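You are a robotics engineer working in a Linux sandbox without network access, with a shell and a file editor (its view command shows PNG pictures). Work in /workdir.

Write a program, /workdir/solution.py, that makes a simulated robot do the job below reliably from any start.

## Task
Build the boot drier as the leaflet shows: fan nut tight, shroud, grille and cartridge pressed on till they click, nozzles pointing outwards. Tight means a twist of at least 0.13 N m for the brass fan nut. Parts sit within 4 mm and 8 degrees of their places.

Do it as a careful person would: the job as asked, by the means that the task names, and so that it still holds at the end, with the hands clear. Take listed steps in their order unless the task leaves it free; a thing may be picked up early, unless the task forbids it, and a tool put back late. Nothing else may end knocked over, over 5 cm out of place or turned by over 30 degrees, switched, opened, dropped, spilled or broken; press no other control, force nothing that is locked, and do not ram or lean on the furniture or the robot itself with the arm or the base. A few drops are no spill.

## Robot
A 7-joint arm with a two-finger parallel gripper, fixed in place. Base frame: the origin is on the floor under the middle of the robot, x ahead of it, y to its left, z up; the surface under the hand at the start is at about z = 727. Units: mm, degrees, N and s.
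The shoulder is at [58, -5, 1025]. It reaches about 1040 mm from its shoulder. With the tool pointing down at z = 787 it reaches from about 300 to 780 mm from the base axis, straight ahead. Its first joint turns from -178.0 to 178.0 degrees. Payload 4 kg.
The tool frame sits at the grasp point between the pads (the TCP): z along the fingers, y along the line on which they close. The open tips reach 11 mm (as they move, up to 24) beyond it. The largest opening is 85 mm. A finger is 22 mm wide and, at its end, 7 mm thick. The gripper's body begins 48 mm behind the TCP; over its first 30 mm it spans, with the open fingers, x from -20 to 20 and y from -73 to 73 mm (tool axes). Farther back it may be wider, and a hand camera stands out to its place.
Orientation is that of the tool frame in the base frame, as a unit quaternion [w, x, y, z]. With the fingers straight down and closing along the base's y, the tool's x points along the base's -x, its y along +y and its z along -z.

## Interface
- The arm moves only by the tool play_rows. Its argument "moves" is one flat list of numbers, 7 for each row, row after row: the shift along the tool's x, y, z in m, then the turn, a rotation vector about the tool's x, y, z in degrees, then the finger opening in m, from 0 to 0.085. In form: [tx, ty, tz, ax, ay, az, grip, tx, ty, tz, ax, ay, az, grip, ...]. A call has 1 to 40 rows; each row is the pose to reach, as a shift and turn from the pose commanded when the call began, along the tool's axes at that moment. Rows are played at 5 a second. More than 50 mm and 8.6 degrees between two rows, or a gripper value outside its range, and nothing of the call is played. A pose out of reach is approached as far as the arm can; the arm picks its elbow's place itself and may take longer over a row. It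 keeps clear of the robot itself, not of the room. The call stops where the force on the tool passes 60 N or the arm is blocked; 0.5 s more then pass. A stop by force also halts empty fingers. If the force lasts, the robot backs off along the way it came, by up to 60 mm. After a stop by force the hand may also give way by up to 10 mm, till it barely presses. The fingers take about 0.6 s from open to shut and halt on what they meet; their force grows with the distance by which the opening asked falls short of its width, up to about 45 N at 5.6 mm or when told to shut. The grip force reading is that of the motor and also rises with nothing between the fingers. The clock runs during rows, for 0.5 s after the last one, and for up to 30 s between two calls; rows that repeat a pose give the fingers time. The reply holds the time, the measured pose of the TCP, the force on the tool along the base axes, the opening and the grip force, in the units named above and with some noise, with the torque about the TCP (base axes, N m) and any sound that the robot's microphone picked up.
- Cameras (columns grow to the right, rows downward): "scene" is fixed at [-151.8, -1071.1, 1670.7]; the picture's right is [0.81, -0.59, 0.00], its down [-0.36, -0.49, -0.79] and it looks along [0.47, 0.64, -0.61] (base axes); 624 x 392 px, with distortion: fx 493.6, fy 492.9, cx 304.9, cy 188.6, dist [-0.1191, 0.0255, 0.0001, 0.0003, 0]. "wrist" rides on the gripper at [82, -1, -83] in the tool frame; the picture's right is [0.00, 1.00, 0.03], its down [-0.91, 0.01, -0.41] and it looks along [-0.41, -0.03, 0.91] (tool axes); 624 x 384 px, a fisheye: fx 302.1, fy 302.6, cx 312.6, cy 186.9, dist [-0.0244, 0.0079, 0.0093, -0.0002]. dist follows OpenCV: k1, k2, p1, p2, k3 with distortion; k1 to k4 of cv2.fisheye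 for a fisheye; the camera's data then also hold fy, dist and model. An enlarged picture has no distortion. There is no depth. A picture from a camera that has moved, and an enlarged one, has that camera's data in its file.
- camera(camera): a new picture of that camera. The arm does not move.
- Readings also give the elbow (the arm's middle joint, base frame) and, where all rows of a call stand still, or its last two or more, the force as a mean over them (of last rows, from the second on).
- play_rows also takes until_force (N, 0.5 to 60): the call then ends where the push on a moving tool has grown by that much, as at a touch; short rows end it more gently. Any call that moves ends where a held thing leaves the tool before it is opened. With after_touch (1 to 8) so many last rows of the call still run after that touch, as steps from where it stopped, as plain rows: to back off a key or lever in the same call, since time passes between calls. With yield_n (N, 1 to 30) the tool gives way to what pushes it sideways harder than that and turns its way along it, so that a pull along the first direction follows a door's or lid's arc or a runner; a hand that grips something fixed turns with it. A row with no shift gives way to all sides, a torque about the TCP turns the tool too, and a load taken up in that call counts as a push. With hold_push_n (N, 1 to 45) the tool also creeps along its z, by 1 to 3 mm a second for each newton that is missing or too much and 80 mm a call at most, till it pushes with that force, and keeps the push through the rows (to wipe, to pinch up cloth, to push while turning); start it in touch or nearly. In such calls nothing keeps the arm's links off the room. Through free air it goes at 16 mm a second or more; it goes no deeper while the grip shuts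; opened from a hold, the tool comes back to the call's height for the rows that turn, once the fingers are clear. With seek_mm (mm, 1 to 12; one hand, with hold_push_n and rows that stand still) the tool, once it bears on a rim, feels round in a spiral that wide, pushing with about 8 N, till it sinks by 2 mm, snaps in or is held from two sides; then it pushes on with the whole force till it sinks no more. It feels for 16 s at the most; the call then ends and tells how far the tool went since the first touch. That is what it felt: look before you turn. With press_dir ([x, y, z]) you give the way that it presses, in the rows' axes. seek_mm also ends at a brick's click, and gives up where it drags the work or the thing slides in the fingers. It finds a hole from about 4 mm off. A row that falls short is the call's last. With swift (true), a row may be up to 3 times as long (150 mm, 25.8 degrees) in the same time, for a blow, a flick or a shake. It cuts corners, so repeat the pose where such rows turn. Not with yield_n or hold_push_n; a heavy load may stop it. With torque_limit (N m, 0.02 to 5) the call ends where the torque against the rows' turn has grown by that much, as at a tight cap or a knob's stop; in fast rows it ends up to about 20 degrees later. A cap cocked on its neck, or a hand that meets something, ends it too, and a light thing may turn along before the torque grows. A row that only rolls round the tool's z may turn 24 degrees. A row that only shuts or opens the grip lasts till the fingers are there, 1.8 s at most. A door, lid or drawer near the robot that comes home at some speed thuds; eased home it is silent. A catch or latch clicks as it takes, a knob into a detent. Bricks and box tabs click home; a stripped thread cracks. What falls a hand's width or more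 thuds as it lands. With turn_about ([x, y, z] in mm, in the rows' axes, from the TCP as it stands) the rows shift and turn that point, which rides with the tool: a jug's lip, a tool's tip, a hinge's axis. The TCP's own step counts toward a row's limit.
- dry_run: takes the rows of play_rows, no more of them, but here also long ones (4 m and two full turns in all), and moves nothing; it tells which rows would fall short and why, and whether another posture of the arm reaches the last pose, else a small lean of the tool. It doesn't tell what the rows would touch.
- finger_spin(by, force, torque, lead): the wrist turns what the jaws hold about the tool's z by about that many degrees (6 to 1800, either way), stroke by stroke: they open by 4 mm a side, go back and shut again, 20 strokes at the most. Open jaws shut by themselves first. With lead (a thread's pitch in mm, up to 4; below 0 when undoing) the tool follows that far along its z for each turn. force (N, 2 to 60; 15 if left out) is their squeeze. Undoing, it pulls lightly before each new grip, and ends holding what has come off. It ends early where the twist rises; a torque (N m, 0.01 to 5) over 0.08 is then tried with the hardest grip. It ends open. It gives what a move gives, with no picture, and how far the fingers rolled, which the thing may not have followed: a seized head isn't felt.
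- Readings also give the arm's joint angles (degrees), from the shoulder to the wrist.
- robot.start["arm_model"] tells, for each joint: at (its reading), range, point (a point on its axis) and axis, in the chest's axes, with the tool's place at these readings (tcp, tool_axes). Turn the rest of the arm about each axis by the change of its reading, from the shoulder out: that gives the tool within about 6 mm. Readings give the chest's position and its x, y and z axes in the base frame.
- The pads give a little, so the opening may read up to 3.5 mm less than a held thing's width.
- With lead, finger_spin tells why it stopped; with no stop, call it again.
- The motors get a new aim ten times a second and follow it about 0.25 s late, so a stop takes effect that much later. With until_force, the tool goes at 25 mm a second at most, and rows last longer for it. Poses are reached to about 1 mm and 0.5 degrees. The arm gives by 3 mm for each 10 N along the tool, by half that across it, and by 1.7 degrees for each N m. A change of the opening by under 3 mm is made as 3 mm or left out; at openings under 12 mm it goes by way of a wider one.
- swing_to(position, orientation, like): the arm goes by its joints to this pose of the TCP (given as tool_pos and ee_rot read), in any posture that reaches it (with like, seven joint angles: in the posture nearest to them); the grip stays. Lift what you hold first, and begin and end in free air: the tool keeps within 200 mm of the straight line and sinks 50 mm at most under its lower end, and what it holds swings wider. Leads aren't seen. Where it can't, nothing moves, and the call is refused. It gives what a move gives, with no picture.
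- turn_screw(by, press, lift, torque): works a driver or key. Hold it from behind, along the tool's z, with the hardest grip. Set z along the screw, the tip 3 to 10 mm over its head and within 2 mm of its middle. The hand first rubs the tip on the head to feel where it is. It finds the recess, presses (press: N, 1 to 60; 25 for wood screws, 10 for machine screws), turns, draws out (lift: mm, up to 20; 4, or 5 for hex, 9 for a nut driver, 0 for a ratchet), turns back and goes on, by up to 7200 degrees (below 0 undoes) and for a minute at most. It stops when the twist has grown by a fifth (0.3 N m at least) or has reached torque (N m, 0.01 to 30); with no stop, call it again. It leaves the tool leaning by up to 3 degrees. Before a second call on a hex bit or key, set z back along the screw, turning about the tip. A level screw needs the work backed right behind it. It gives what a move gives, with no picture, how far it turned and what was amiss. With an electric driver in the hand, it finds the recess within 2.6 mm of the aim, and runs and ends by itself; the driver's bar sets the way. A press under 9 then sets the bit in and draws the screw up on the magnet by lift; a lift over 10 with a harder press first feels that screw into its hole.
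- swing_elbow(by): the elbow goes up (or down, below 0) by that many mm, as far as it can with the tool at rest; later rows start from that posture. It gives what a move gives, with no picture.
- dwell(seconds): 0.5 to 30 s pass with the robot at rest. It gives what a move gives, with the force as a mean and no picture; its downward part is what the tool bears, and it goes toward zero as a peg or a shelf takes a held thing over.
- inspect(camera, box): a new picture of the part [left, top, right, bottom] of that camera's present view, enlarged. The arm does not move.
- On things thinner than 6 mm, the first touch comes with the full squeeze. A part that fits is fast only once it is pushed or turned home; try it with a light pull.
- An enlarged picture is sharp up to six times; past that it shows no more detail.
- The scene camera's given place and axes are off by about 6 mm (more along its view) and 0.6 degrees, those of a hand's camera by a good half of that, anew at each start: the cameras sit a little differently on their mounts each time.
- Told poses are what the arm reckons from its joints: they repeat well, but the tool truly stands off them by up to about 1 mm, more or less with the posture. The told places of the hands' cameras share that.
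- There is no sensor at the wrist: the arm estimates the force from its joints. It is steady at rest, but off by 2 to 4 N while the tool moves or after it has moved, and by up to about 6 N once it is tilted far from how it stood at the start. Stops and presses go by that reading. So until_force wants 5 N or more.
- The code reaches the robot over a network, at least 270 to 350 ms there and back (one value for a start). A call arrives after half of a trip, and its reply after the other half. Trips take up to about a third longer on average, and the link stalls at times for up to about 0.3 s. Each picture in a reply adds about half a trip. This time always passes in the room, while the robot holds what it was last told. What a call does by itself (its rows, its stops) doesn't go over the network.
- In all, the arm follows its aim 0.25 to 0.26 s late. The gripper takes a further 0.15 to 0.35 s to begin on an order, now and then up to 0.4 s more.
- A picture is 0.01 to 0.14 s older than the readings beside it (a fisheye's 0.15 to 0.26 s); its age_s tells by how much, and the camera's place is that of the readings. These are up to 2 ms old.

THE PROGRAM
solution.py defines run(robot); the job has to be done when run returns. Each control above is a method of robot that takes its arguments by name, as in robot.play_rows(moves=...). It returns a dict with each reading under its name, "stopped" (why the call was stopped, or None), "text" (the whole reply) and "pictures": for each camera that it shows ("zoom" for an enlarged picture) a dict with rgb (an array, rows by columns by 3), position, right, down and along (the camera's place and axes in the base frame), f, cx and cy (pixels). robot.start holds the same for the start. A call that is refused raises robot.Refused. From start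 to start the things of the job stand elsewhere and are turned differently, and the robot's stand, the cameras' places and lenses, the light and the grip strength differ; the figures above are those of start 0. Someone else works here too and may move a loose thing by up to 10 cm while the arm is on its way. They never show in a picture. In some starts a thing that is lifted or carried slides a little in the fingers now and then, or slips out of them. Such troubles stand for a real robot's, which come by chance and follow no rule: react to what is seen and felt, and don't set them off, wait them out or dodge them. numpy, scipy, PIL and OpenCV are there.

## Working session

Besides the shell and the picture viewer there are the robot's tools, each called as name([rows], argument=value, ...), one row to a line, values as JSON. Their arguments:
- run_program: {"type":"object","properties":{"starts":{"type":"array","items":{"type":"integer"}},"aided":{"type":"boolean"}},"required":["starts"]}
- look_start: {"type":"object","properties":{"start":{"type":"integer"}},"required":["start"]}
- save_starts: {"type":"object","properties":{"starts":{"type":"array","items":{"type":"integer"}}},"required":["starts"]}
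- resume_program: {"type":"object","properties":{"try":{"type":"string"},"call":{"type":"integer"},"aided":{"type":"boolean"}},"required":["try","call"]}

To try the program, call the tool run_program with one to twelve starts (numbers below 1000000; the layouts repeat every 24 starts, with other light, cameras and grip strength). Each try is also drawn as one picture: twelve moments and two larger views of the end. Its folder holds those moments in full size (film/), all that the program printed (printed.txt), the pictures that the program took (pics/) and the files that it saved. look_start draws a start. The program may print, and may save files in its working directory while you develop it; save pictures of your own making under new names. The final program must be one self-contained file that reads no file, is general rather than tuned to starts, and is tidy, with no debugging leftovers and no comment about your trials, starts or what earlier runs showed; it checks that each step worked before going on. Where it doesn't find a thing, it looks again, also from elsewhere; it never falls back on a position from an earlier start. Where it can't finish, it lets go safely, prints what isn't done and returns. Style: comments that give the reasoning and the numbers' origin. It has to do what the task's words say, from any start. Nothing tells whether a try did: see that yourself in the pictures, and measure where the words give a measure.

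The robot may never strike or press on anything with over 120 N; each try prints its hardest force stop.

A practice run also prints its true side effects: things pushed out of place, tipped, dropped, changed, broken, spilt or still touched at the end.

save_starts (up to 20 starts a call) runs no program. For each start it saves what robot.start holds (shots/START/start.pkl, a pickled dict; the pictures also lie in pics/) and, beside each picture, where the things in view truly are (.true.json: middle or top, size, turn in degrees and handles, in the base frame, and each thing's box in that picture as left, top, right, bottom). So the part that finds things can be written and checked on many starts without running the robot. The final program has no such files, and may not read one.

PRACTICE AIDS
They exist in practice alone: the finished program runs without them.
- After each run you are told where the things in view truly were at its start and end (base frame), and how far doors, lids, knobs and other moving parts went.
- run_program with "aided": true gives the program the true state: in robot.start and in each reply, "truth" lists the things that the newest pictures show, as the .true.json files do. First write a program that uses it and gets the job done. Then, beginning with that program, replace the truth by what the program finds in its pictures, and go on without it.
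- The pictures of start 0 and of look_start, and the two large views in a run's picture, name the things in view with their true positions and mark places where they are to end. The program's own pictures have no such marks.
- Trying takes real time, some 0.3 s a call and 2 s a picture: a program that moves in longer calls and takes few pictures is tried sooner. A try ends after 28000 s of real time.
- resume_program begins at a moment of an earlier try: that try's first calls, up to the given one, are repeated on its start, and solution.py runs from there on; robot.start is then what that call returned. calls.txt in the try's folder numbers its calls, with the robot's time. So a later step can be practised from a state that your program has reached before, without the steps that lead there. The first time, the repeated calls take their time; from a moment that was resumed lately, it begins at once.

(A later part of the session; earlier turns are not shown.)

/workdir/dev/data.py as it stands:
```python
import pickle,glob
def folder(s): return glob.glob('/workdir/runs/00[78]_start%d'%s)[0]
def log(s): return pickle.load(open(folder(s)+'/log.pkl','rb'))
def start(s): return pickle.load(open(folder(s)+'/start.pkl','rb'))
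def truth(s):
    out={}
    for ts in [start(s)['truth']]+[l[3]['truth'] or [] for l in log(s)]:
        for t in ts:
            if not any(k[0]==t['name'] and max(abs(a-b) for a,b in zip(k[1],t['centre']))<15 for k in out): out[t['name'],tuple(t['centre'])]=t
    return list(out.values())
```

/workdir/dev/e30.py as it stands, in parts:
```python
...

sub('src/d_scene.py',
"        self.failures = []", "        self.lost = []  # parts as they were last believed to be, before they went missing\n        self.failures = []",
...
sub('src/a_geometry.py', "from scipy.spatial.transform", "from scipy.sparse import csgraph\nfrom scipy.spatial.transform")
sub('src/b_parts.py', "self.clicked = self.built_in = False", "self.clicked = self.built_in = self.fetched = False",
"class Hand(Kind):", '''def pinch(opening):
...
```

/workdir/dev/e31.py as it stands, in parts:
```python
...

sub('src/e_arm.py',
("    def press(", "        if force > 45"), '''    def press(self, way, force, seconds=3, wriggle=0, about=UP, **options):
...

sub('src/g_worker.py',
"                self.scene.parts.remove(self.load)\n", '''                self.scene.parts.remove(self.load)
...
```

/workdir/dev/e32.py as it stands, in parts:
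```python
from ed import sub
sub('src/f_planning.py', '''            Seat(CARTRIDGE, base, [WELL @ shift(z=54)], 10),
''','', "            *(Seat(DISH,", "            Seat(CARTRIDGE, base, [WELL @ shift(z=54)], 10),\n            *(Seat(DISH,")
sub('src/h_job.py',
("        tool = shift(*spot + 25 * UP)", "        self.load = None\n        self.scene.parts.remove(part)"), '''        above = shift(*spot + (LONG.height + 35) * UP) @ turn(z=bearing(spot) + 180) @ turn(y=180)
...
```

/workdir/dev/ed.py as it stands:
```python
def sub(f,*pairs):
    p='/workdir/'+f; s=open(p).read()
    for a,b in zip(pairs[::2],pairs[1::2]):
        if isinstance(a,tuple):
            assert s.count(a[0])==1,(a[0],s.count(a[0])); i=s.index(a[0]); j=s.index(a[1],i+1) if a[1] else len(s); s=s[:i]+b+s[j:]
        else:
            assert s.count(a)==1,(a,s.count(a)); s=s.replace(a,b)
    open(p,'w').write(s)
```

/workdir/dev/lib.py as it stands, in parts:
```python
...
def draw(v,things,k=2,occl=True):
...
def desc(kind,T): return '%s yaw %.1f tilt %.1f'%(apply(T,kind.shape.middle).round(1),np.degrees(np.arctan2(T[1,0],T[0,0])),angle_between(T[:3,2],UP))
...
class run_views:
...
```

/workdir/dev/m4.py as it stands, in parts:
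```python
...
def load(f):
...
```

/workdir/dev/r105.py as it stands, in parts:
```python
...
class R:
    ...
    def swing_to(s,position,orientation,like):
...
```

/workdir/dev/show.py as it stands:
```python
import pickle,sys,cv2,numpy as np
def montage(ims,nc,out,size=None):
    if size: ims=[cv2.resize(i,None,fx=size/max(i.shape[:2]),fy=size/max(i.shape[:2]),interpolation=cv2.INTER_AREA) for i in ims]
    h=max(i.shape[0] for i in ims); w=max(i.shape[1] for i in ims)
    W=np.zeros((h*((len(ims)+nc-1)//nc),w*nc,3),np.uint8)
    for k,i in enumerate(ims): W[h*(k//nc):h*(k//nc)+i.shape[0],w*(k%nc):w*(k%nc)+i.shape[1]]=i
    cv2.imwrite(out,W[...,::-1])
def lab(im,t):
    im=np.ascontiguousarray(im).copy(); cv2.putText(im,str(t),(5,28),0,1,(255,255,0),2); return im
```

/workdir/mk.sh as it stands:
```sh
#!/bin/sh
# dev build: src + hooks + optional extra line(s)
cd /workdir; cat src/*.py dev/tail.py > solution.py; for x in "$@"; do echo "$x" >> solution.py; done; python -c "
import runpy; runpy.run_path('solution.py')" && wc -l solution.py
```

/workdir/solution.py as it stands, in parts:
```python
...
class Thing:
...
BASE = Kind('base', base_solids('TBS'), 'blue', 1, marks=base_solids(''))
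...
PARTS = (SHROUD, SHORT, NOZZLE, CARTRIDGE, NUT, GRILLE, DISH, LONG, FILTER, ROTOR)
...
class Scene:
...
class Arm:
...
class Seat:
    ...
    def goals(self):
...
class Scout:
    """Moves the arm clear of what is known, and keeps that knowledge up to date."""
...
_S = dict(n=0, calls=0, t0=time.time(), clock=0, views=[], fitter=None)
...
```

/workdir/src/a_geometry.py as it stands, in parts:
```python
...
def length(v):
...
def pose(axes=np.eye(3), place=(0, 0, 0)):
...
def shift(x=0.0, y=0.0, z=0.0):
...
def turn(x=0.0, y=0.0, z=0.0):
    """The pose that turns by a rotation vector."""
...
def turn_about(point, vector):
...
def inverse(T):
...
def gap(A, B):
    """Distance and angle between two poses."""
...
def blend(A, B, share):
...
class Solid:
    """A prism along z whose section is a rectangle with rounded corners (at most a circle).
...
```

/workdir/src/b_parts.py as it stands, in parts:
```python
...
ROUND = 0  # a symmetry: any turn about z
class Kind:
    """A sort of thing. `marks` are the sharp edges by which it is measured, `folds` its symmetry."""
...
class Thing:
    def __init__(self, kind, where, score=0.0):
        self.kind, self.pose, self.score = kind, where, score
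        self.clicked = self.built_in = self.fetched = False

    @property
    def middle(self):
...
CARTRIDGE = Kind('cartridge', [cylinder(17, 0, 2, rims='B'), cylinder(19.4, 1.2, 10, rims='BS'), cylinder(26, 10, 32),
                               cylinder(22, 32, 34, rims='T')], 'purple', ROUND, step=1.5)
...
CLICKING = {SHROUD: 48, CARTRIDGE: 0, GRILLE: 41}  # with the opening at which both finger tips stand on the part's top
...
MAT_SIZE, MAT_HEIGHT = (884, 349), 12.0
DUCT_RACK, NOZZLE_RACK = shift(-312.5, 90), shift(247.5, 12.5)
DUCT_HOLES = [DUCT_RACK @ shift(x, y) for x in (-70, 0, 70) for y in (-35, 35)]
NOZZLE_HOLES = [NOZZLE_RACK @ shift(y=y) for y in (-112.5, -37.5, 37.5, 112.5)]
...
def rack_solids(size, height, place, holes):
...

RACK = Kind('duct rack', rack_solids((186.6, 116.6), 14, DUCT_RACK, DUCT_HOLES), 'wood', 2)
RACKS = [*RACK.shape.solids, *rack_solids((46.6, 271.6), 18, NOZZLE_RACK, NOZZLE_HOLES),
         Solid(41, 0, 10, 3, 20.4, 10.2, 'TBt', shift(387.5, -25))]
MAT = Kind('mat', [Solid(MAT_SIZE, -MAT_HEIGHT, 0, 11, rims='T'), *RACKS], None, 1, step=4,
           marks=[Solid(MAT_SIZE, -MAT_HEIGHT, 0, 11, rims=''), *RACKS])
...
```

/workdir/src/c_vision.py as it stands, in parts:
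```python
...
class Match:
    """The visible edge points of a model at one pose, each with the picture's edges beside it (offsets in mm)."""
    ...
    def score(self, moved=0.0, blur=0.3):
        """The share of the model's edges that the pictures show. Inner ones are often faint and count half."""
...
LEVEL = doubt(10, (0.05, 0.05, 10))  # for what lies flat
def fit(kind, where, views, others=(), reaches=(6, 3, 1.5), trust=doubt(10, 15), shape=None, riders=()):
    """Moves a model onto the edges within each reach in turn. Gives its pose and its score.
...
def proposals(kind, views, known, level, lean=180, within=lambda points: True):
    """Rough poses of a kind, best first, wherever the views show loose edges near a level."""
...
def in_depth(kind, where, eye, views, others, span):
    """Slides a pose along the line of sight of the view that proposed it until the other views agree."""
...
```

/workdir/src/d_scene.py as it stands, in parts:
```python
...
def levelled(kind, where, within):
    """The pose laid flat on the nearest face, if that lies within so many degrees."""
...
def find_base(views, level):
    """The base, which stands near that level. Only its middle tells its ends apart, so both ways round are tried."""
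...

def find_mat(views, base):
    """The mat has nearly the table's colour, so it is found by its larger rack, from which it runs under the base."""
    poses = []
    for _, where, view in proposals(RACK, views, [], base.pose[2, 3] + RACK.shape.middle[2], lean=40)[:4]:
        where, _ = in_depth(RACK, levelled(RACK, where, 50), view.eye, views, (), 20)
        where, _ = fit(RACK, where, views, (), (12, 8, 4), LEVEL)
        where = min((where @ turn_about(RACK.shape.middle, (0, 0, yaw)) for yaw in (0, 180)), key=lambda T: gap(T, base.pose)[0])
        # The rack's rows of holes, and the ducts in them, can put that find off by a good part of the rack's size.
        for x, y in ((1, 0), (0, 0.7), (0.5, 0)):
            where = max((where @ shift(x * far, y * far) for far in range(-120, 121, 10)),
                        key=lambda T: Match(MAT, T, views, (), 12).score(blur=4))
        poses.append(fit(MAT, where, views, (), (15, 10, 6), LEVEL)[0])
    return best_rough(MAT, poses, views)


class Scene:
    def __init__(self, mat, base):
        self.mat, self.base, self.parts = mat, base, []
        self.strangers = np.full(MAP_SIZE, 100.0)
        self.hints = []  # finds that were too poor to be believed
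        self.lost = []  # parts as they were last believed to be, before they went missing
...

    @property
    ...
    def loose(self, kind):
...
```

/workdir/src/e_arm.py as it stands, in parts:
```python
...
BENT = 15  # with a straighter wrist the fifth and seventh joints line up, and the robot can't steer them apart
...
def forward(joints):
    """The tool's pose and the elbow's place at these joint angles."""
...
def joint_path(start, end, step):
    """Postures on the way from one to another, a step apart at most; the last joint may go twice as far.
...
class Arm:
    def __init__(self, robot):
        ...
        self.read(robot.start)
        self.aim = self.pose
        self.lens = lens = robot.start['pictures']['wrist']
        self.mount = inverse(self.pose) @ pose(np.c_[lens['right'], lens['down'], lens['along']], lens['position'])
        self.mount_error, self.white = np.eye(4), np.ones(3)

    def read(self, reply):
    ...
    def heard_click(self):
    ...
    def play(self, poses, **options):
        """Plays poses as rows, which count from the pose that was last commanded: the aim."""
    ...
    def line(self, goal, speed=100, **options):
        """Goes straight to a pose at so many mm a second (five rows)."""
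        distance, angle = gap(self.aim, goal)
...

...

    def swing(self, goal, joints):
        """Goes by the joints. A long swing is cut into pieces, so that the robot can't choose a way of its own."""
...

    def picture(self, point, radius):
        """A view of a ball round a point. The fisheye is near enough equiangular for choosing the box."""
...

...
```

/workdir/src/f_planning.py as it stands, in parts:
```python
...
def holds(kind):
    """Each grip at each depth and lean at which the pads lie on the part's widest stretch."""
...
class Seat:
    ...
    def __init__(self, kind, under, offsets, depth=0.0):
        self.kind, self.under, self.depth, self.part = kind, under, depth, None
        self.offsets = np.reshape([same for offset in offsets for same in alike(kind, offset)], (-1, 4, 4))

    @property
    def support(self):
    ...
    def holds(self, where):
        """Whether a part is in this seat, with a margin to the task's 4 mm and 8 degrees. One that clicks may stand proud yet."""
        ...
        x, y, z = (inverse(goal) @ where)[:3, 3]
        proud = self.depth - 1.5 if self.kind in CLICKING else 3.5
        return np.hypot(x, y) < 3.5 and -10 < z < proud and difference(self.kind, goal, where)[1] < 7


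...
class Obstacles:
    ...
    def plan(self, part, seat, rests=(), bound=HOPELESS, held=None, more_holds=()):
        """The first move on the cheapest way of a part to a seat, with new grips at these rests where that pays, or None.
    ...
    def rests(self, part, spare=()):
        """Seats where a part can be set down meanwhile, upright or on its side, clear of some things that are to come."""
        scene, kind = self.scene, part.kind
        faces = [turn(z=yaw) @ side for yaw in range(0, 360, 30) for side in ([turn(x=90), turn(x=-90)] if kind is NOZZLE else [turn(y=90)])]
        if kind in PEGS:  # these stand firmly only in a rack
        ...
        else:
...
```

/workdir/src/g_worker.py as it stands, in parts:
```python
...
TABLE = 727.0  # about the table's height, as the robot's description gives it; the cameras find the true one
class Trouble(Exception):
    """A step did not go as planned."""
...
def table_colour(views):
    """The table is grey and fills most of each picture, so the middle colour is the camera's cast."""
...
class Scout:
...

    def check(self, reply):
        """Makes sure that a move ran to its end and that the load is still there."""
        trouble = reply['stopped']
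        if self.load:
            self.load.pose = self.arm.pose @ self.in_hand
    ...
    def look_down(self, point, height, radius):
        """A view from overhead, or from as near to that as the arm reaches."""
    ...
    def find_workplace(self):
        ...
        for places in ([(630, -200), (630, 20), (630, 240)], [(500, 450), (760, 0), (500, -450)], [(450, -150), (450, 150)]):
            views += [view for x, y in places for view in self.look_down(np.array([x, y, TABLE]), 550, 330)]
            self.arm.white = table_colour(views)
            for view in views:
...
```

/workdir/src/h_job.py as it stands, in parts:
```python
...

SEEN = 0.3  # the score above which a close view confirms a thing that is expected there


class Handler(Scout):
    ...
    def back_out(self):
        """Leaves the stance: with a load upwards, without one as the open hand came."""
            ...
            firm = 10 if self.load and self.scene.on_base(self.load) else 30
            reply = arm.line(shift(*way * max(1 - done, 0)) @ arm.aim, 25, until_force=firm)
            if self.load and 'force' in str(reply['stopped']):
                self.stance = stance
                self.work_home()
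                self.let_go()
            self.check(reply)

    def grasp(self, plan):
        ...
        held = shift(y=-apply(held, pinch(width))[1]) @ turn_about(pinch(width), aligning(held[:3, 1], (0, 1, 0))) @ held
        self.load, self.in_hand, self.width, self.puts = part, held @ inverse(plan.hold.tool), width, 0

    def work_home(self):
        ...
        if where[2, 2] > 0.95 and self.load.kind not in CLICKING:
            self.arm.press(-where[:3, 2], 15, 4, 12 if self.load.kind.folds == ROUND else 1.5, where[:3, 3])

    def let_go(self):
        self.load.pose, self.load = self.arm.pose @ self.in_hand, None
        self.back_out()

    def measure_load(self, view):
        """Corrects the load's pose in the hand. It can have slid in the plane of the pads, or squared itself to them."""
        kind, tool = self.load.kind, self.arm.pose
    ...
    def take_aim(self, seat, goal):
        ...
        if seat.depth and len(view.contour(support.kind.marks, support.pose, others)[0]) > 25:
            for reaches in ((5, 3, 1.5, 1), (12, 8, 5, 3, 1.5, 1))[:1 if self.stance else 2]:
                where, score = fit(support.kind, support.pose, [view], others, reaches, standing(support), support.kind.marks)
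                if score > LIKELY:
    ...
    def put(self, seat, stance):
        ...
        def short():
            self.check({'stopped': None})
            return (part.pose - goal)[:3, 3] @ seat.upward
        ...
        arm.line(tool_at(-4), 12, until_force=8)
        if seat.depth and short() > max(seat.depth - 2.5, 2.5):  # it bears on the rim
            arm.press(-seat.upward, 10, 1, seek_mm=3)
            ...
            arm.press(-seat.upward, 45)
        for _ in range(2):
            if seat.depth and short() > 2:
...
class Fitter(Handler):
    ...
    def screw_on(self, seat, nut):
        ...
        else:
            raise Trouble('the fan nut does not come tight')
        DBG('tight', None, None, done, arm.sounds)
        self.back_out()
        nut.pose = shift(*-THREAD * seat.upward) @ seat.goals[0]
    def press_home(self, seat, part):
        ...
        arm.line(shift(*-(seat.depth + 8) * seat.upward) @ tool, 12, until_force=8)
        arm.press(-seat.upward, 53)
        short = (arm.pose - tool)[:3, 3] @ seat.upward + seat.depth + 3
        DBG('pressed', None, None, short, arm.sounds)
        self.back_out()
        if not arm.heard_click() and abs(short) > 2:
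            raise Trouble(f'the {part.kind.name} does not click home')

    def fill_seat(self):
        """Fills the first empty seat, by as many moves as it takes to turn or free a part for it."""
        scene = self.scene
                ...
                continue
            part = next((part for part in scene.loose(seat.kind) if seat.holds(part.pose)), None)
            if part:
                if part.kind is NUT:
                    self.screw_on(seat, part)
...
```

```bash
cd /workdir; python - <<'E'
import sys; sys.path.insert(0,'dev')
from ed import sub
sub('src/e_arm.py', ('    def swing(self', '    def picture'), '''    def hop(self, goal, joints):
        """One short swing. Now and then the robot finds no way for one; rows do as well where the wrist is far from its limits."""
        x, y, z, w = Rotation.from_matrix(goal[:3, :3]).as_quat().tolist()
        try:
            reply = self.read(self.robot.swing_to(position=goal[:3, 3].tolist(), orientation=[w, x, y, z], like=joints.tolist()))
        except self.robot.Refused:
            path = np.linspace(self.joints, joints, 41)
            if path[:, 5].min() < 2 * BENT or np.abs(path[:, 6]).max() > 150:
                raise
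            reply = self.play([*(forward(step)[0] for step in path[1:-1]), goal])
        self.aim = self.pose if reply['stopped'] else goal
        return reply

    def swing(self, goal, joints):
        """Goes by the joints, in pieces, so that the robot can't choose a way of its own. Tells what stopped it, if anything."""
        path = [self.joints, *joint_path(self.joints, joints, 50)]
        for before, after in itertools.pairwise(path):
            start, like = self.pose, joints if after is path[-1] else self.joints + after - before
            reply = self.hop(goal if after is path[-1] else forward(like)[0], like)
            if reply['stopped']:
                return reply['stopped']
            if length(reply['wrist_force']) > 12:  # in free air the estimate errs by 10 N at most
                self.line(blend(self.aim, start, 25 / max(gap(self.aim, start)[0], 25)))
                return 'the hand has met something on its way'
        return None

''')
sub('src/g_worker.py', '''    def check(self, reply):
        """Makes sure that a move ran to its end and that the load is still there."""
        trouble = reply['stopped']
''', '''    def check(self, trouble=None):
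        """Makes sure that nothing has stopped a move and that the load is still there."""
''',
"""            views += [view for x, y in places for view in self.look_down(np.array([x, y, TABLE]), 550, 330)]
""", """            aside = np.random.uniform(-80, 80) if self.scene else 0  # a second try should not get the same pictures
            views += [view for x, y in places for view in self.look_down(np.array([x, y + aside, TABLE]), 550, 330)]
""")
sub('src/e_arm.py', '''        """Goes straight to a pose at so many mm a second (five rows)."""''', '''        """Goes straight to a pose at so many mm a second (five rows). Tells what stopped it, if anything."""''',
'''            self.aim = self.pose
        return reply

    def press''', '''            self.aim = self.pose
        return reply['stopped']

    def press''')
sub('src/h_job.py', """            reply = arm.line(shift(*way * max(1 - done, 0)) @ arm.aim, 25, until_force=firm)
            if self.load and 'force' in str(reply['stopped']):
""", """            stopped = arm.line(shift(*way * max(1 - done, 0)) @ arm.aim, 25, until_force=firm)
            if self.load and 'force' in str(stopped):
""", "            self.check(reply)\n", "            self.check(stopped)\n", "self.check({'stopped': None})", "self.check()",
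"self.arm.press(-where[:3, 2], 15, 4, 12 if self.load.kind.folds == ROUND else 1.5, where[:3, 3])",
"self.arm.press(-where[:3, 2], [15], seconds=4, wriggle=12 if self.load.kind.folds == ROUND else 1.5, about=where[:3, 3])",
("        if seat.depth and short() > max(seat.depth - 2.5, 2.5):", "        for _ in range(2):"),
"""        if seat.depth and short() > seat.entered:  # it bears on the rim
            arm.press(-seat.upward, [10], seek_mm=3)
        if short() > max(seat.entered, 3):
            raise Trouble(f'the {part.kind.name} did not go in')
        clicks = seat.depth and part.kind in CLICKING
        if clicks and not arm.heard_click():  # if the hand goes on beyond the seat, the part slides in the fingers
            arm.press(-seat.upward, PUSHES, short() + 3)
""",
"        arm.press(-seat.upward, 53)\n", "        arm.press(-seat.upward, (*PUSHES, 53))\n",
"SEEN = 0.3  # the score above which a close view confirms a thing that is expected there\n",
"SEEN = 0.3  # the score above which a close view confirms a thing that is expected there\nPUSHES = 18, 27, 36, 45, 45  # N, for a second each; a push fit takes up to about 42\n",
"""            part = next((part for part in scene.loose(seat.kind) if seat.holds(part.pose)), None)
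            if part:
""", """            # What won't come home at the second try is taken out and put in afresh.
            part = next((part for part in scene.loose(seat.kind) if seat.holds(part.pose) and part.tries < 2), None)
            if part:
""",
"""        else:
            raise Trouble('the fan nut does not come tight')
""", """        else:
            nut.tries += 1
            raise Trouble('the fan nut does not come tight')
""",
"""        self.back_out()
        if not arm.heard_click() and abs(short) > 2:
            raise Trouble(f'the {part.kind.name} does not click home')
""", """        if not arm.heard_click() and abs(short) > 2:
            part.tries += 1
            raise Trouble(f'the {part.kind.name} does not click home')
        self.back_out()
""",
"self.load, self.in_hand, self.width, self.puts = part, held @ inverse(plan.hold.tool), width, 0",
"self.load, self.in_hand, self.width = part, held @ inverse(plan.hold.tool), width\n        self.puts = part.tries = 0")
sub('src/b_parts.py', "        self.clicked = self.built_in = self.fetched = False\n", "        self.clicked = self.built_in = self.fetched = False\n        self.tries = 0  # to bring it home since it was put in its seat\n")
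sub('src/f_planning.py', """        self.kind, self.under, self.depth, self.part = kind, under, depth, None
""", """        self.kind, self.under, self.depth, self.part = kind, under, depth, None
        # Less than this short of home, a part is past the rim. But the cartridge sits tight from its first millimetre on.
        self.entered = depth + 1.5 if kind is CARTRIDGE else max(depth - 2.5, 2.5)
""", "proud = self.depth - 1.5 if self.kind in CLICKING else 3.5", "proud = self.entered + 1 if self.kind in CLICKING else 3.5",
"        scene, kind = self.scene, part.kind\n", "        scene, kind, spare = self.scene, part.kind, [*spare, *self.scene.lost]\n")
sub('src/h_job.py', """            for reaches in ((5, 3, 1.5, 1), (12, 8, 5, 3, 1.5, 1))[:1 if self.stance else 2]:
""", """            # From close by so little shows that a wide search could take a wall's one edge for the other.
            for reaches in [(2, 1.5, 1)] if self.stance else [(5, 3, 1.5, 1), (12, 8, 5, 3, 1.5, 1)]:
""")
E
grep -n "arm.line(\|self.line(\|\.swing(" src/*.py | grep -v "self.check(arm" | cut -c1-170; cat dev/surv_old.out; echo; cat dev/surv_new.out
```

```text
src/e_arm.py:139:                self.line(shift(*way * 0.7 * (force - 45)) @ self.aim, 5, until_force=force - 45)
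src/e_arm.py:178:                self.line(blend(self.aim, start, 25 / max(gap(self.aim, start)[0], 25)))
src/h_job.py:54:            stopped = arm.line(shift(*way * max(1 - done, 0)) @ arm.aim, 25, until_force=firm)
src/h_job.py:150:        arm.line(tool_at(-4), 12, until_force=8)
src/h_job.py:248:        arm.line(shift(z=spot[2] + 25 - above[2, 3]) @ above, 25, until_force=6)
src/h_job.py:313:        arm.line(shift(*-(seat.depth + 8) * seat.upward) @ tool, 12, until_force=8)
015_start48 45s cartridge 0.48 nozzle 0.54
015_start51 46s cartridge 0.55 nozzle 0.41 -nozzle -filter
015_start70 33s short duct 0.51 cartridge 0.48

015_start48 47s cartridge 0.48 nozzle 0.55 +nozzle 0.52 +nozzle 0.47
015_start51 48s cartridge 0.55 nozzle 0.55 -filter
015_start70 34s short duct 0.51 cartridge 0.48
```

```bash
cd /workdir/dev; cat > t9.py <<'E'
from lib import *
vs=run_views('024_start115')[0:3]
w=table_colour(vs)
for v in vs: v.white,v.colours,v.frame=w,{},v.told
b=find_base(vs,TABLE+12); m=find_mat(vs,b); print(desc(MAT,m.pose),m.score,b.pose[:3,3])
for sc,where,view in proposals(RACK,vs,[],b.pose[2,3]+7,lean=40)[:12]: print(round(sc,2),desc(RACK,where))
for reaches in ((15,10,6),(30,20,15,10,6)):
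    W,s=fit(MAT,m.pose,vs,(),reaches,LEVEL); print(desc(MAT,W),Match(MAT,W,vs,(),8).score(blur=3),desc(RACK,W))
cv2.imwrite('/workdir/m.png',np.hstack([cv2.resize(draw(v,[m],1),(500,500)) for v in vs])[...,::-1])
E
OMP_NUM_THREADS=1 python t9.py
```

```text
[578.6  27.3 746.5] yaw 96.0 tilt 0.1 0.49542723040592973 [657.12  31.45 740.09]
0.46 [ 544.8 -292.9  750.9] yaw -80.9 tilt 11.5
0.42 [ 610.  -285.8  741. ] yaw -91.7 tilt 7.1
0.42 [ 610.  -285.8  741. ] yaw 86.9 tilt 39.6
0.42 [ 544.8 -292.9  750.9] yaw -82.1 tilt 8.4
0.41 [640.4 332.2 743.9] yaw -77.1 tilt 42.3
0.41 [ 544.8 -292.9  750.9] yaw 95.5 tilt 19.7
0.41 [ 575.5 -248.4  740.1] yaw 8.0 tilt 30.0
0.41 [ 583.9 -251.   739.4] yaw 8.0 tilt 13.9
0.41 [ 610.  -285.8  741. ] yaw 96.4 tilt 41.3
0.4 [ 618.3 -288.3  740.2] yaw 85.9 tilt 17.8
0.4 [ 655.5 -239.5  735.9] yaw 8.6 tilt 27.2
0.4 [ 640.8 -241.3  730.1] yaw 4.7 tilt 35.8
[578.6  27.3 746.6] yaw 96.0 tilt 0.1 0.4968385822505376 [ 521.7 -292.9  750. ] yaw 96.0 tilt 0.1
[578.6  27.3 746.7] yaw 96.0 tilt 0.1 0.49762068668199744 [ 521.7 -292.9  750. ] yaw 96.0 tilt 0.1
```

View /workdir/m.png

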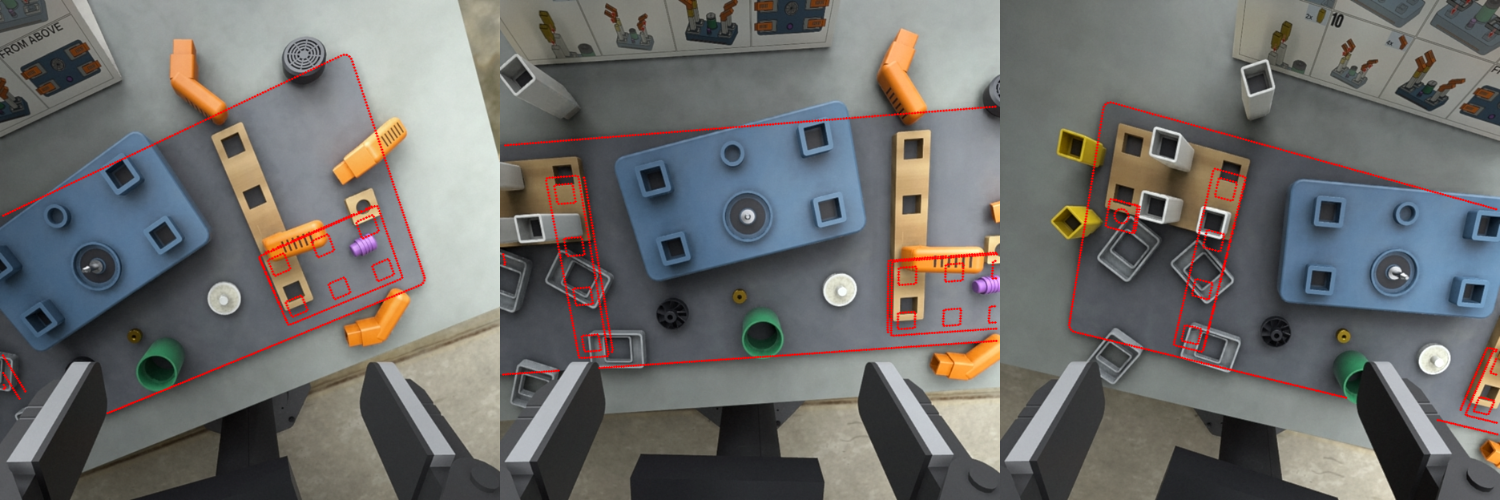

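```bash
cd /workdir; python - <<'E'
import sys; sys.path.insert(0,'dev')
from ed import sub
sub('src/b_parts.py', ("RACK = Kind('duct rack'", "\n\n"), """RACKS = (Kind('duct rack', rack_solids((186.6, 116.6), 14, DUCT_RACK, DUCT_HOLES), 'wood', 2),
         Kind('nozzle rack', rack_solids((46.6, 271.6), 18, NOZZLE_RACK, NOZZLE_HOLES), 'wood', 2))
WOOD = [*RACKS[0].shape.solids, *RACKS[1].shape.solids, Solid(41, 0, 10, 3, 20.4, 10.2, 'TBt', shift(387.5, -25))]
MAT = Kind('mat', [Solid(MAT_SIZE, -MAT_HEIGHT, 0, 11, rims='T'), *WOOD], None, 1, step=4,
           marks=[Solid(MAT_SIZE, -MAT_HEIGHT, 0, 11, rims=''), *WOOD])""")
sub('src/d_scene.py', ('def find_mat', '\n\nclass Scene'), '''def find_mat(views, base):
    """The mat has nearly the table's colour, so it is found by a rack, from which it runs under the base."""
    poses = []
    for rack in RACKS:
        for _, where, view in proposals(rack, views, [], base.pose[2, 3] + rack.shape.middle[2], lean=40)[:3]:
            where, _ = in_depth(rack, levelled(rack, where, 50), view.eye, views, (), 20)
            where, _ = fit(rack, where, views, (), (12, 8, 4), LEVEL)
            where = min((where @ turn_about(rack.shape.middle, (0, 0, yaw)) for yaw in (0, 180)), key=lambda T: gap(T, base.pose)[0])
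            # The rows of holes, and what stands in them, can put that find off by a good part of a rack, or on the other rack.
            for x, y in ((1, 0), (0, 0.7), (0.5, 0)):
                where = max((where @ shift(x * far, y * far) for far in range(-120, 121, 10)),
                            key=lambda T: Match(MAT, T, views, (), 12).score(blur=4))
            poses += [fit(MAT, where @ turn(z=yaw), views, (), (15, 10, 6), LEVEL)[0] for yaw in (0, 180)]
    return best_rough(MAT, poses, views)
''')
E
cd dev; cat > t9.py <<'E'
from lib import *
import lib
_b=best_rough
def best_rough(kind,poses,views):
    t=_b(kind,poses,views)
    if kind is MAT: OUT.append(' '.join('%.0f'%(100*Match(kind,w,views,(),8).score(blur=3)) for w in poses))
    return t
lib.best_rough=best_rough
for d in ('024_start115','024_start114','021_start102','021_start100','018_start77','024_start110','021_start97'):
    OUT=[]; vs=run_views(d)[0:3]; w=table_colour(vs)
    for v in vs: v.white,v.colours,v.frame=w,{},v.told
    b=find_base(vs,TABLE+12); t=time.time(); m=find_mat(vs,b)
    print(d,OUT,round(time.time()-t),desc(MAT,m.pose))
E
OMP_NUM_THREADS=1 python t9.py
```

```text
024_start115 ['49 69 29 28 28 27 68 49 69 49 69 49'] 17 [578.2  30.2 747.3] yaw -84.0 tilt 0.1
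024_start114 ['65 46 65 46 65 46 66 45 66 45 66 45'] 18 [ 555.4 -101.9  755.7] yaw -93.9 tilt 0.1
021_start102 ['58 40 58 40 58 40 58 40 58 40 38 26'] 19 [ 515.1 -160.5  745.6] yaw -97.3 tilt 0.0
021_start100 ['61 45 61 45 61 45 61 45 61 45 61 45'] 16 [602.2 -89.7 745.7] yaw -78.3 tilt 0.0
018_start77 ['64 42 64 42 64 41 64 41 64 42 64 41'] 17 [621.2 -42.5 742.7] yaw -105.8 tilt 0.1
024_start110 ['67 45 67 45 67 45 67 45 67 45 67 45'] 10 [ 584.3 -196.4  749. ] yaw -94.7 tilt 0.1
021_start97 ['67 47 67 47 67 47 28 26 67 47 23 22'] 11 [585.2 -38.1 750.5] yaw -88.2 tilt 0.0
```

```bash
cd /workdir; ls dev/*.py | tr '\n' ' '; grep -l "state" runs/0{13,14,16,17,20,22,23}*/solution.py; tail -22 runs/020_start1/solution.py | cut -c1-260; cat dev/surv_new.out | tail -n +4; echo; cat dev/surv_old.out | tail -n +4
```

```text
dev/car.py dev/data.py dev/e30.py dev/e31.py dev/e32.py dev/ed.py dev/held.py dev/lib.py dev/m1.py dev/m2.py dev/m3.py dev/m4.py dev/m5.py dev/m6.py dev/m7.py dev/m8.py dev/meas.py dev/ov.py dev/q.py dev/r105.py dev/show.py dev/sum.py dev/surv.py dev/t1.py dev/t2.py dev/t20.py dev/t21.py dev/t22.py dev/t23.py dev/t24.py dev/t3.py dev/t4.py dev/t5.py dev/t6.py dev/t6b.py dev/t9.py dev/tail.py dev/x.py dev/x_swing.py runs/016_start70/solution.py
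runs/017_start70/solution.py
runs/020_start1/solution.py
runs/020_start2/solution.py
    return v
Arm.picture = _p1
_i0 = Scout.__init__
def _i1(self, robot): _i0(self, robot); _S['fitter'] = self
Scout.__init__ = _i1
_u0 = Scene.update
def _u1(self, views, *a):
    _u0(self, views, *a); DBG('update', None, None, len(views), 'base %.2f mat %.2f' % (self.base.score, self.mat.score), ' '.join('%s %.2f' % (p.kind.name.replace('fan ', '')[:3], p.score) for p in self.parts if not p.built_in and p.score < .65), 'MISSING', [
Scene.update = _u1
_n0 = next_move
def next_move(scene, seat):
    plan = _n0(scene, seat)
    if not plan: DBG('noplan', None, None, seat.kind.name)
    return plan
_run = run
def run(robot):
    with contextlib.redirect_stdout(open('out.txt', 'w')):
        try: _run(_Spy(robot))
        except Exception: print('CRASH', traceback.format_exc())
        finally: DBG('end', None, None); pickle.dump(_S['views'], open('views.pkl', 'wb'))
_l0 = leaflet
def leaflet(base): return _l0(base)[:4]
018_start72 50s cartridge 0.51 -nozzle
018_start73 37s -cartridge
018_start75 145s short duct 0.46 filter 0.48 fan nut 0.40 -long duct -short duct nozzle 0.53 -nozzle nozzle 0.53 nozzle 0.45 -drip dish shroud 0.49 -cartridge long duct 0.46 -long duct +drip dish 0.54 +long duct 0.42 +long duct 0.55
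multiprocessing.pool.RemoteTraceback: 
"""
Traceback (most recent call last):
  File "/workdir/dev/surv.py", line 11, in one
    t=time.time(); D='/workdir/runs/'+d; n=min(int(f.split('state')[-1][:-4]) for f in glob.glob(D+'/state*')); ref=load_state(D+'/state%d.pkl'%n); z=pickle.load(open(D+'/state%d.pkl'%n,'rb'))
                                           ~~~^^^^^^^^^^^^^^^^^^^^^^^^^^^^^^^^^^^^^^^^^^^^^^^^^^^^^^^^^^^^^^^^
ValueError: min() iterable argument is empty
"""

The above exception was the direct cause of the following exception:

Traceback (most recent call last):
  File "/workdir/dev/surv.py", line 24, in <module>
    for r in Pool(1).imap(one,D): print(r,flush=True)
             ~~~~~~~~~~~~^^^^^^^
ValueError: min() iterable argument is empty

018_start72 49s cartridge 0.50 -nozzle
018_start73 32s -cartridge
018_start75 141s short duct 0.46 filter 0.48 fan nut 0.40 -long duct -short duct nozzle 0.53 nozzle 0.41 nozzle 0.53 nozzle 0.45 -drip dish shroud 0.49 -cartridge long duct 0.46 -long duct +drip dish 0.54 +long duct 0.42 +long duct 0.55
multiprocessing.pool.RemoteTraceback: 
"""
Traceback (most recent call last):
  File "/workdir/dev/surv.py", line 11, in one
    t=time.time(); D='/workdir/runs/'+d; n=min(int(f.split('state')[-1][:-4]) for f in glob.glob(D+'/state*')); ref=load_state(D+'/state%d.pkl'%n); z=pickle.load(open(D+'/state%d.pkl'%n,'rb'))
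                                           ~~~^^^^^^^^^^^^^^^^^^^^^^^^^^^^^^^^^^^^^^^^^^^^^^^^^^^^^^^^^^^^^^^^
ValueError: min() iterable argument is empty
"""

The above exception was the direct cause of the following exception:

Traceback (most recent call last):
  File "/workdir/dev/surv.py", line 24, in <module>
    for r in Pool(1).imap(one,D): print(r,flush=True)
             ~~~~~~~~~~~~^^^^^^^
ValueError: min() iterable argument is empty
```

```bash
cd /workdir/dev; R=$(ls ../runs | grep '^02[14]' | grep -v '105\|115'); (OMP_NUM_THREADS=1 python surv.py src $R > surv_new.out 2>&1 &) ; (OMP_NUM_THREADS=1 python surv.py old/src024 $R > surv_old.out 2>&1 &) ; tail -16 ../runs/017_start70/solution.py | cut -c1-300; ls .. | tr '\n' ' '
```

```text
    show('open', arm.jaws(30))
    for by in (100, 150, 300):
        r = arm.read(robot.finger_spin(by=by, force=15, lead=1, torque=0.2)); show('spin%d' % by, r)
    print(r['text'])
    for _ in range(3):
        r = arm.read(robot.finger_spin(by=1800, force=15, lead=1, torque=0.2)); show('spin', r)
        if r['stopped']: break
    print(r['text'])
    arm.aim = arm.pose
    arm.line(arm.pose @ turn(z=-60)); 
    for step in (1, 2, 2, 3, 3, 5, 5, 8, 8, 8, 8, 8):
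        arm.jaws(0); r0 = robot.dwell(seconds=1); j0 = r0['joint angles'][6]
        r = arm.play([arm.aim @ turn(z=step * k / 4) for k in range(1, 5)]); r1 = robot.dwell(seconds=1)
        arm.jaws(30); r2 = robot.dwell(seconds=1)
        print(step, 'open', r0['opening'], 'T', r0['ft_torque'][2], r1['ft_torque'][2], r2['ft_torque'][2], 'j7', j0, r1['joint angles'][6], r2['joint angles'][6], arm.sounds, flush=True)
        if arm.sounds: break
NOTES.md dev m.png m0.png m1.png mk.sh mont.py old pics runs shots solution.py src start0 v 
```

```bash
cd /workdir; cat > dev/res.py <<'E'
# usage: res.py RUN CALL NSEATS  -> solution.py for resume_program
import sys,pickle,zlib,base64,subprocess,numpy as np
run,call,n=sys.argv[1:4]
z=pickle.load(open('/workdir/runs/%s/state%s.pkl'%(run,call),'rb')); z['lens']=dict(z['lens']); z['lens']['rgb']=np.zeros(np.shape(z['lens']['rgb']),np.uint8); z['strangers']=np.clip(z['strangers'],-100,100).round().astype(np.int8)
subprocess.run(['/workdir/mk.sh'])
open('/workdir/solution.py','a').write('''
import zlib, base64
_Z = pickle.loads(zlib.decompress(base64.b64decode(%r)))
_a0 = Arm.__init__
def _a1(self, robot):
    robot.start = dict(robot.start, pictures=dict(wrist=_Z['lens'])); _a0(self, robot)
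    self.mount, self.mount_error, self.white, self.asked_opening = _Z['mount'], _Z['err'], _Z['white'], round(min(self.opening, 85))
Arm.__init__ = _a1
def _survey(self):
    K = {k.name: k for k in (MAT, BASE, *PARTS)}; T = [Thing(K[n], p, s) for n, p, s, b in _Z['things']]
    for t, x in zip(T, _Z['things']): t.built_in = x[3]; t.clicked = x[3] and t.kind in CLICKING
    sc = self.scene = Scene(*T[:2]); sc.parts = T[2:]; sc.strangers = _Z['strangers'].astype(float)
    q = np.array([-26.2, 19.8, -56.9, 80.0, 16.5, 89.0, 150.7]); self.home = forward(q)[0], q
Scout.survey = _survey
_l0 = leaflet
def leaflet(base):
    seats = _l0(base)
    for s in seats:
        if s.support is None: break
        s.part = next((p for p in _S['fitter'].scene.parts if p.kind is s.kind and p.built_in and gap(p.pose, s.goals[0])[0] < 10), None)
    return seats[:%s]
'''%(base64.b64encode(zlib.compress(pickle.dumps(z))),n))
E
python dev/res.py 024_start113 394 7; ls -la solution.py; sed -n 392,396p runs/024_start113/calls.txt | cut -c1-120
```

```text
2293 solution.py
-rw-r--r-- 1 agent agent 139464 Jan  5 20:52 solution.py
392 855.3 s play_rows
393 856.6 s dwell
394 857.0 s inspect
395 859.8 s play_rows
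396 866.0 s swing_to
```

resume_program(try="024_start113", call=394)

```text
start 113: the program ran to its end; ended at 1343 s after 233 calls; force stops 0; side effects: none; picture: runs/025_start113/film.png
truly, at the start (base frame, mm): boot drier base middle [687.0, -78.0, 799.0], turned -101.0 degrees; grey drip dish middle [591.0, 362.0, 759.0], turned -107.0 degrees; long white duct middle [802.0, 128.0, 809.0], turned 81.0 degrees; short yellow duct middle [647.0, 294.0, 787.0], turned -36.0 degrees; orange nozzle middle [730.0, -440.0, 768.0], turned -52.0 degrees; grey drip dish middle [625.0, 179.0, 759.0], turned 35.0 degrees; long white duct middle [747.0, 369.0, 809.0], turned -41.0 degrees; short yellow duct middle [651.0, 387.0, 787.0], turned 16.0 degrees; orange nozzle middle [653.0, -325.0, 802.0], turned -96.0 degrees; grey drip dish middle [471.0, 366.0, 755.0], turned 39.0 degrees; long white duct middle [713.0, 185.0, 809.0], turned 175.0 degrees; orange nozzle middle [578.0, -317.0, 802.0], turned -96.0 degrees; grey drip dish middle [459.0, 235.0, 754.0], turned -102.0 degrees; long white duct middle [720.0, 255.0, 809.0], turned 84.0 degrees; orange nozzle middle [398.0, -338.0, 763.0], turned 65.0 degrees; black fan rotor middle [531.0, 93.0, 764.0], turned 4.0 degrees
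truly, at the end (base frame, mm): boot drier base middle [689.0, -78.0, 799.0], turned -101.0 degrees; grey drip dish middle [591.0, 362.0, 759.0], turned -107.0 degrees; long white duct middle [803.0, 128.0, 809.0], turned 81.0 degrees; short yellow duct middle [647.0, 294.0, 787.0], turned -36.0 degrees; orange nozzle middle [731.0, -440.0, 768.0], turned -52.0 degrees; grey drip dish middle [625.0, 179.0, 759.0], turned 35.0 degrees; long white duct middle [748.0, 369.0, 809.0], turned -41.0 degrees; short yellow duct middle [652.0, 387.0, 787.0], turned 16.0 degrees; orange nozzle middle [653.0, -326.0, 802.0], turned -96.0 degrees; grey drip dish middle [753.0, 15.0, 812.0], turned 79.0 degrees; long white duct middle [714.0, 185.0, 809.0], turned 175.0 degrees; orange nozzle middle [579.0, -318.0, 802.0], turned -96.0 degrees; grey drip dish middle [459.0, 235.0, 754.0], turned -101.0 degrees; long white duct middle [721.0, 255.0, 809.0], turned 84.0 degrees; orange nozzle middle [396.0, -338.0, 763.0], turned 65.0 degrees; white air filter middle [717.0, -84.0, 867.0], turned 165.0 degrees
```

```bash
cd /workdir/runs/025_start113; grep -v 'built\|held\|_seat' out.txt | cut -c1-130 | head -30; grep "hold_push\|'until_force': 8" moves.txt | sed "s/ T \[[^]]*\]//; s/play_rows //; s/ q \[[^]]*\]//; s/, 'press_dir': \[[^]]*\]//; s/\[0. 0. 0. 0. 0. 0. 0.\]//" | cut -c1-160 | head -32
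```

```text
#0 0s/810 plan cartridge 4.02 26 23.31 67.52 48 48 base
#6 873s/819 001_pick v0 0.83 [-0.96  0.66 -0.  ] 0.48
#27 916s/872 off [-5.48  0.15 -1.65] []
#31 922s/878 004_done v3 0.35 [-2.34  0.32 -0.01] [-0.  0.  0.]
#43 949s/891 base 0.67 [-0.59 -0.16 -0.48] [ 0.03  0.1  -0.11]
#53 970s/904 update 3 base 0.79 mat 0.69 car 0.60 MISSING []
#53 970s/904 plan cartridge 1.62 26 6.29 7.45 48 48 base
#57 978s/908 005_pick v10 0.86 [ 0.08 -0.67  0.  ] 2.85
#75 1013s/961 off [-4.11  0.03 -3.98] []
#79 1020s/968 008_done v13 0.46 [-2.23  0.18  0.01] [-0. -0. -0.]
#83 1026s/972 009_pick v14 0.51 [-0.17  0.14  0.  ] 0.05
#93 1048s/1009 pressed 4.98 []
Trouble: the cartridge does not click home
#106 1072s/1026 base 0.63 [0.26 0.43 0.24] [ 0.05 -0.04 -0.15]
#116 1093s/1038 update 3 base 0.79 mat 0.69 car 0.60 MISSING []
#121 1106s/1047 010_pick v21 0.7 [-0.72 -0.19  0.01] 0.03
#131 1128s/1081 pressed 4.68 []
Trouble: the cartridge does not click home
#144 1156s/1098 base 0.65 [-0.49  0.87 -0.11] [-0.05  0.04  0.03]
#154 1177s/1108 update 3 base 0.79 mat 0.69 car 0.62 MISSING []
#154 1177s/1108 plan cartridge 1.56 26 0.6 7.44 48 48 base
#158 1184s/1111 011_pick v28 0.87 [ 0.17 -0.42  0.  ] 1.33
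#176 1218s/1166 off [-3.94 -0.02 -4.2 ] []
#180 1225s/1173 014_done v31 0.48 [-2.27 -0.13  0.01] [ 0. -0.  0.]
#185 1238s/1182 015_pick v32 0.79 [-0.76 -0.11  0.01] 0.04
#191 1253s/1201 pressed -0.22 ['snap']
#193 1258s/1207 plan drip dish 1.78 58 8.85 0.07 80 80 base
#199 1273s/1214 016_pick v33 0.77 [ 0.46  0.92 -0.02] 0.29
#214 1302s/1237 off [0.2  0.43 0.24] []
#219 1310s/1243 019_done v36 0.77 [-0.13  0.22 -0.  ] [ 0.   -0.    0.06]
21 903.2 {'until_force': 8} 8 [-15.69   0.02   6.53   0.     0.     0.     0.  ] -> [631.2, -49.9, 846.7] F [-0.8, 1.5, 3.9] 26.1 {'stopped': 'stopped in row 6:
22 905.1 {'hold_push_n': 18} 5  -> [631.2, -50.0, 843.2] F [-2.2, 0.9, 16.1] 26.1 {}
23 906.9 {'hold_push_n': 27} 5  -> [632.3, -52.7, 839.9] F [-4.2, -0.3, 24.2] 26.1 {}
24 908.8 {'hold_push_n': 36} 5  -> [632.6, -53.7, 836.9] F [-6.8, 1.0, 34.2] 26.1 {}
25 910.6 {'hold_push_n': 45} 5  -> [632.6, -54.1, 833.9] F [-6.9, 1.5, 45.0] 26.1 {}
26 912.5 {'hold_push_n': 45} 5  -> [632.7, -54.1, 833.8] F [-7.1, 1.3, 44.5] 26.1 {}
27 915.7 {'hold_push_n': 3} 12  -> [632.9, -55.1, 835.1] F [5.1, -4.1, 2.9] 26.1 {}
70 1002.0 {'until_force': 8} 8 [-1.83 -0.02 16.9   0.    0.    0.    0.  ] -> [636.7, -68.1, 853.4] F [-0.8, 1.3, 0.7] 25.7 {'stopped': 'stopped in row 4: FORCE
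71 1003.8 {'hold_push_n': 18} 5  -> [636.8, -68.3, 849.7] F [-6.5, 1.7, 16.7] 25.7 {}
72 1005.7 {'hold_push_n': 27} 5  -> [637.5, -68.2, 848.6] F [-9.5, 2.6, 26.2] 25.7 {}
73 1007.5 {'hold_push_n': 36} 5  -> [638.9, -67.9, 846.4] F [-11.0, 3.8, 35.9] 25.7 {}
74 1009.4 {'hold_push_n': 45} 5  -> [640.5, -68.0, 840.1] F [-11.4, 3.4, 44.7] 25.7 {}
75 1012.6 {'hold_push_n': 3} 12  -> [640.6, -67.9, 840.4] F [4.4, 1.7, 1.8] 25.7 {}
86 1033.8 {'until_force': 8} 8 [ 0.  0. 18.  0.  0.  0.  0.] -> [637.7, -68.8, 867.9] F [0.0, 1.1, 2.1] 0.0 {'stopped': 'stopped in row 7: FORCE'}
87 1035.6 {'hold_push_n': 18} 5  -> [637.9, -68.8, 867.8] F [-5.0, 1.6, 17.6] 0.0 {}
88 1037.5 {'hold_push_n': 27} 5  -> [638.0, -68.8, 867.7] F [-8.6, 2.0, 28.1] 0.0 {}
89 1039.3 {'hold_push_n': 36} 5  -> [638.1, -69.2, 867.5] F [-11.5, 2.1, 36.8] 0.0 {}
90 1041.2 {'hold_push_n': 45} 5  -> [638.3, -69.3, 867.4] F [-14.3, 1.5, 45.7] 0.0 {}
91 1043.1 {'hold_push_n': 45} 5  -> [638.4, -69.4, 867.3] F [-14.3, 1.5, 45.7] 0.0 {}
92 1045.1 {'until_force': 8} 6 [0.  0.  5.6 0.  0.  0.  0. ] -> [638.3, -70.0, 866.8] F [-15.4, 1.0, 52.7] 0.0 {}
93 1048.4 {'hold_push_n': 3} 12  -> [638.0, -68.6, 867.9] F [0.2, 1.7, 3.6] 0.0 {}
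124 1113.5 {'until_force': 8} 8 [ 0.  0. 18.  0.  0.  0.  0.] -> [637.3, -68.8, 867.8] F [-1.2, 0.6, 2.7] 0.0 {'stopped': 'stopped in row 8: FORCE'}
125 1115.4 {'hold_push_n': 18} 5  -> [637.4, -69.3, 867.6] F [-5.9, 0.1, 18.3] 0.0 {}
126 1117.2 {'hold_push_n': 27} 5  -> [637.4, -70.1, 867.1] F [-8.7, 0.3, 27.1] 0.0 {}
127 1119.1 {'hold_push_n': 36} 5  -> [637.9, -70.3, 866.9] F [-11.4, -0.3, 35.7] 0.0 {}
128 1121.0 {'hold_push_n': 45} 5  -> [638.2, -70.4, 866.8] F [-13.5, 0.2, 45.4] 0.0 {}
129 1122.8 {'hold_push_n': 45} 5  -> [638.4, -70.4, 866.8] F [-13.1, 0.1, 44.2] 0.0 {}
130 1125.1 {'until_force': 8} 6 [-0.   0.   5.6  0.   0.   0.   0. ] -> [639.3, -70.5, 867.7] F [-1.5, 1.4, 5.0] 0.0 {'stopped': 'stopped in row 6: FORCE'}
131 1128.4 {'hold_push_n': 3} 12  -> [639.3, -70.5, 867.8] F [0.5, 1.2, 2.7] 0.0 {}
171 1207.7 {'until_force': 8} 8 [-2.11  0.08 16.87  0.    0.    0.    0.  ] -> [636.9, -68.4, 852.9] F [-0.6, 1.5, 3.0] 25.7 {'stopped': 'stopped in row 7: FORC
172 1209.6 {'hold_push_n': 18} 5  -> [636.8, -68.2, 849.3] F [-5.9, 1.5, 17.3] 25.7 {}
173 1211.4 {'hold_push_n': 27} 5  -> [637.3, -68.3, 848.1] F [-8.6, 1.4, 27.1] 25.7 {}
```

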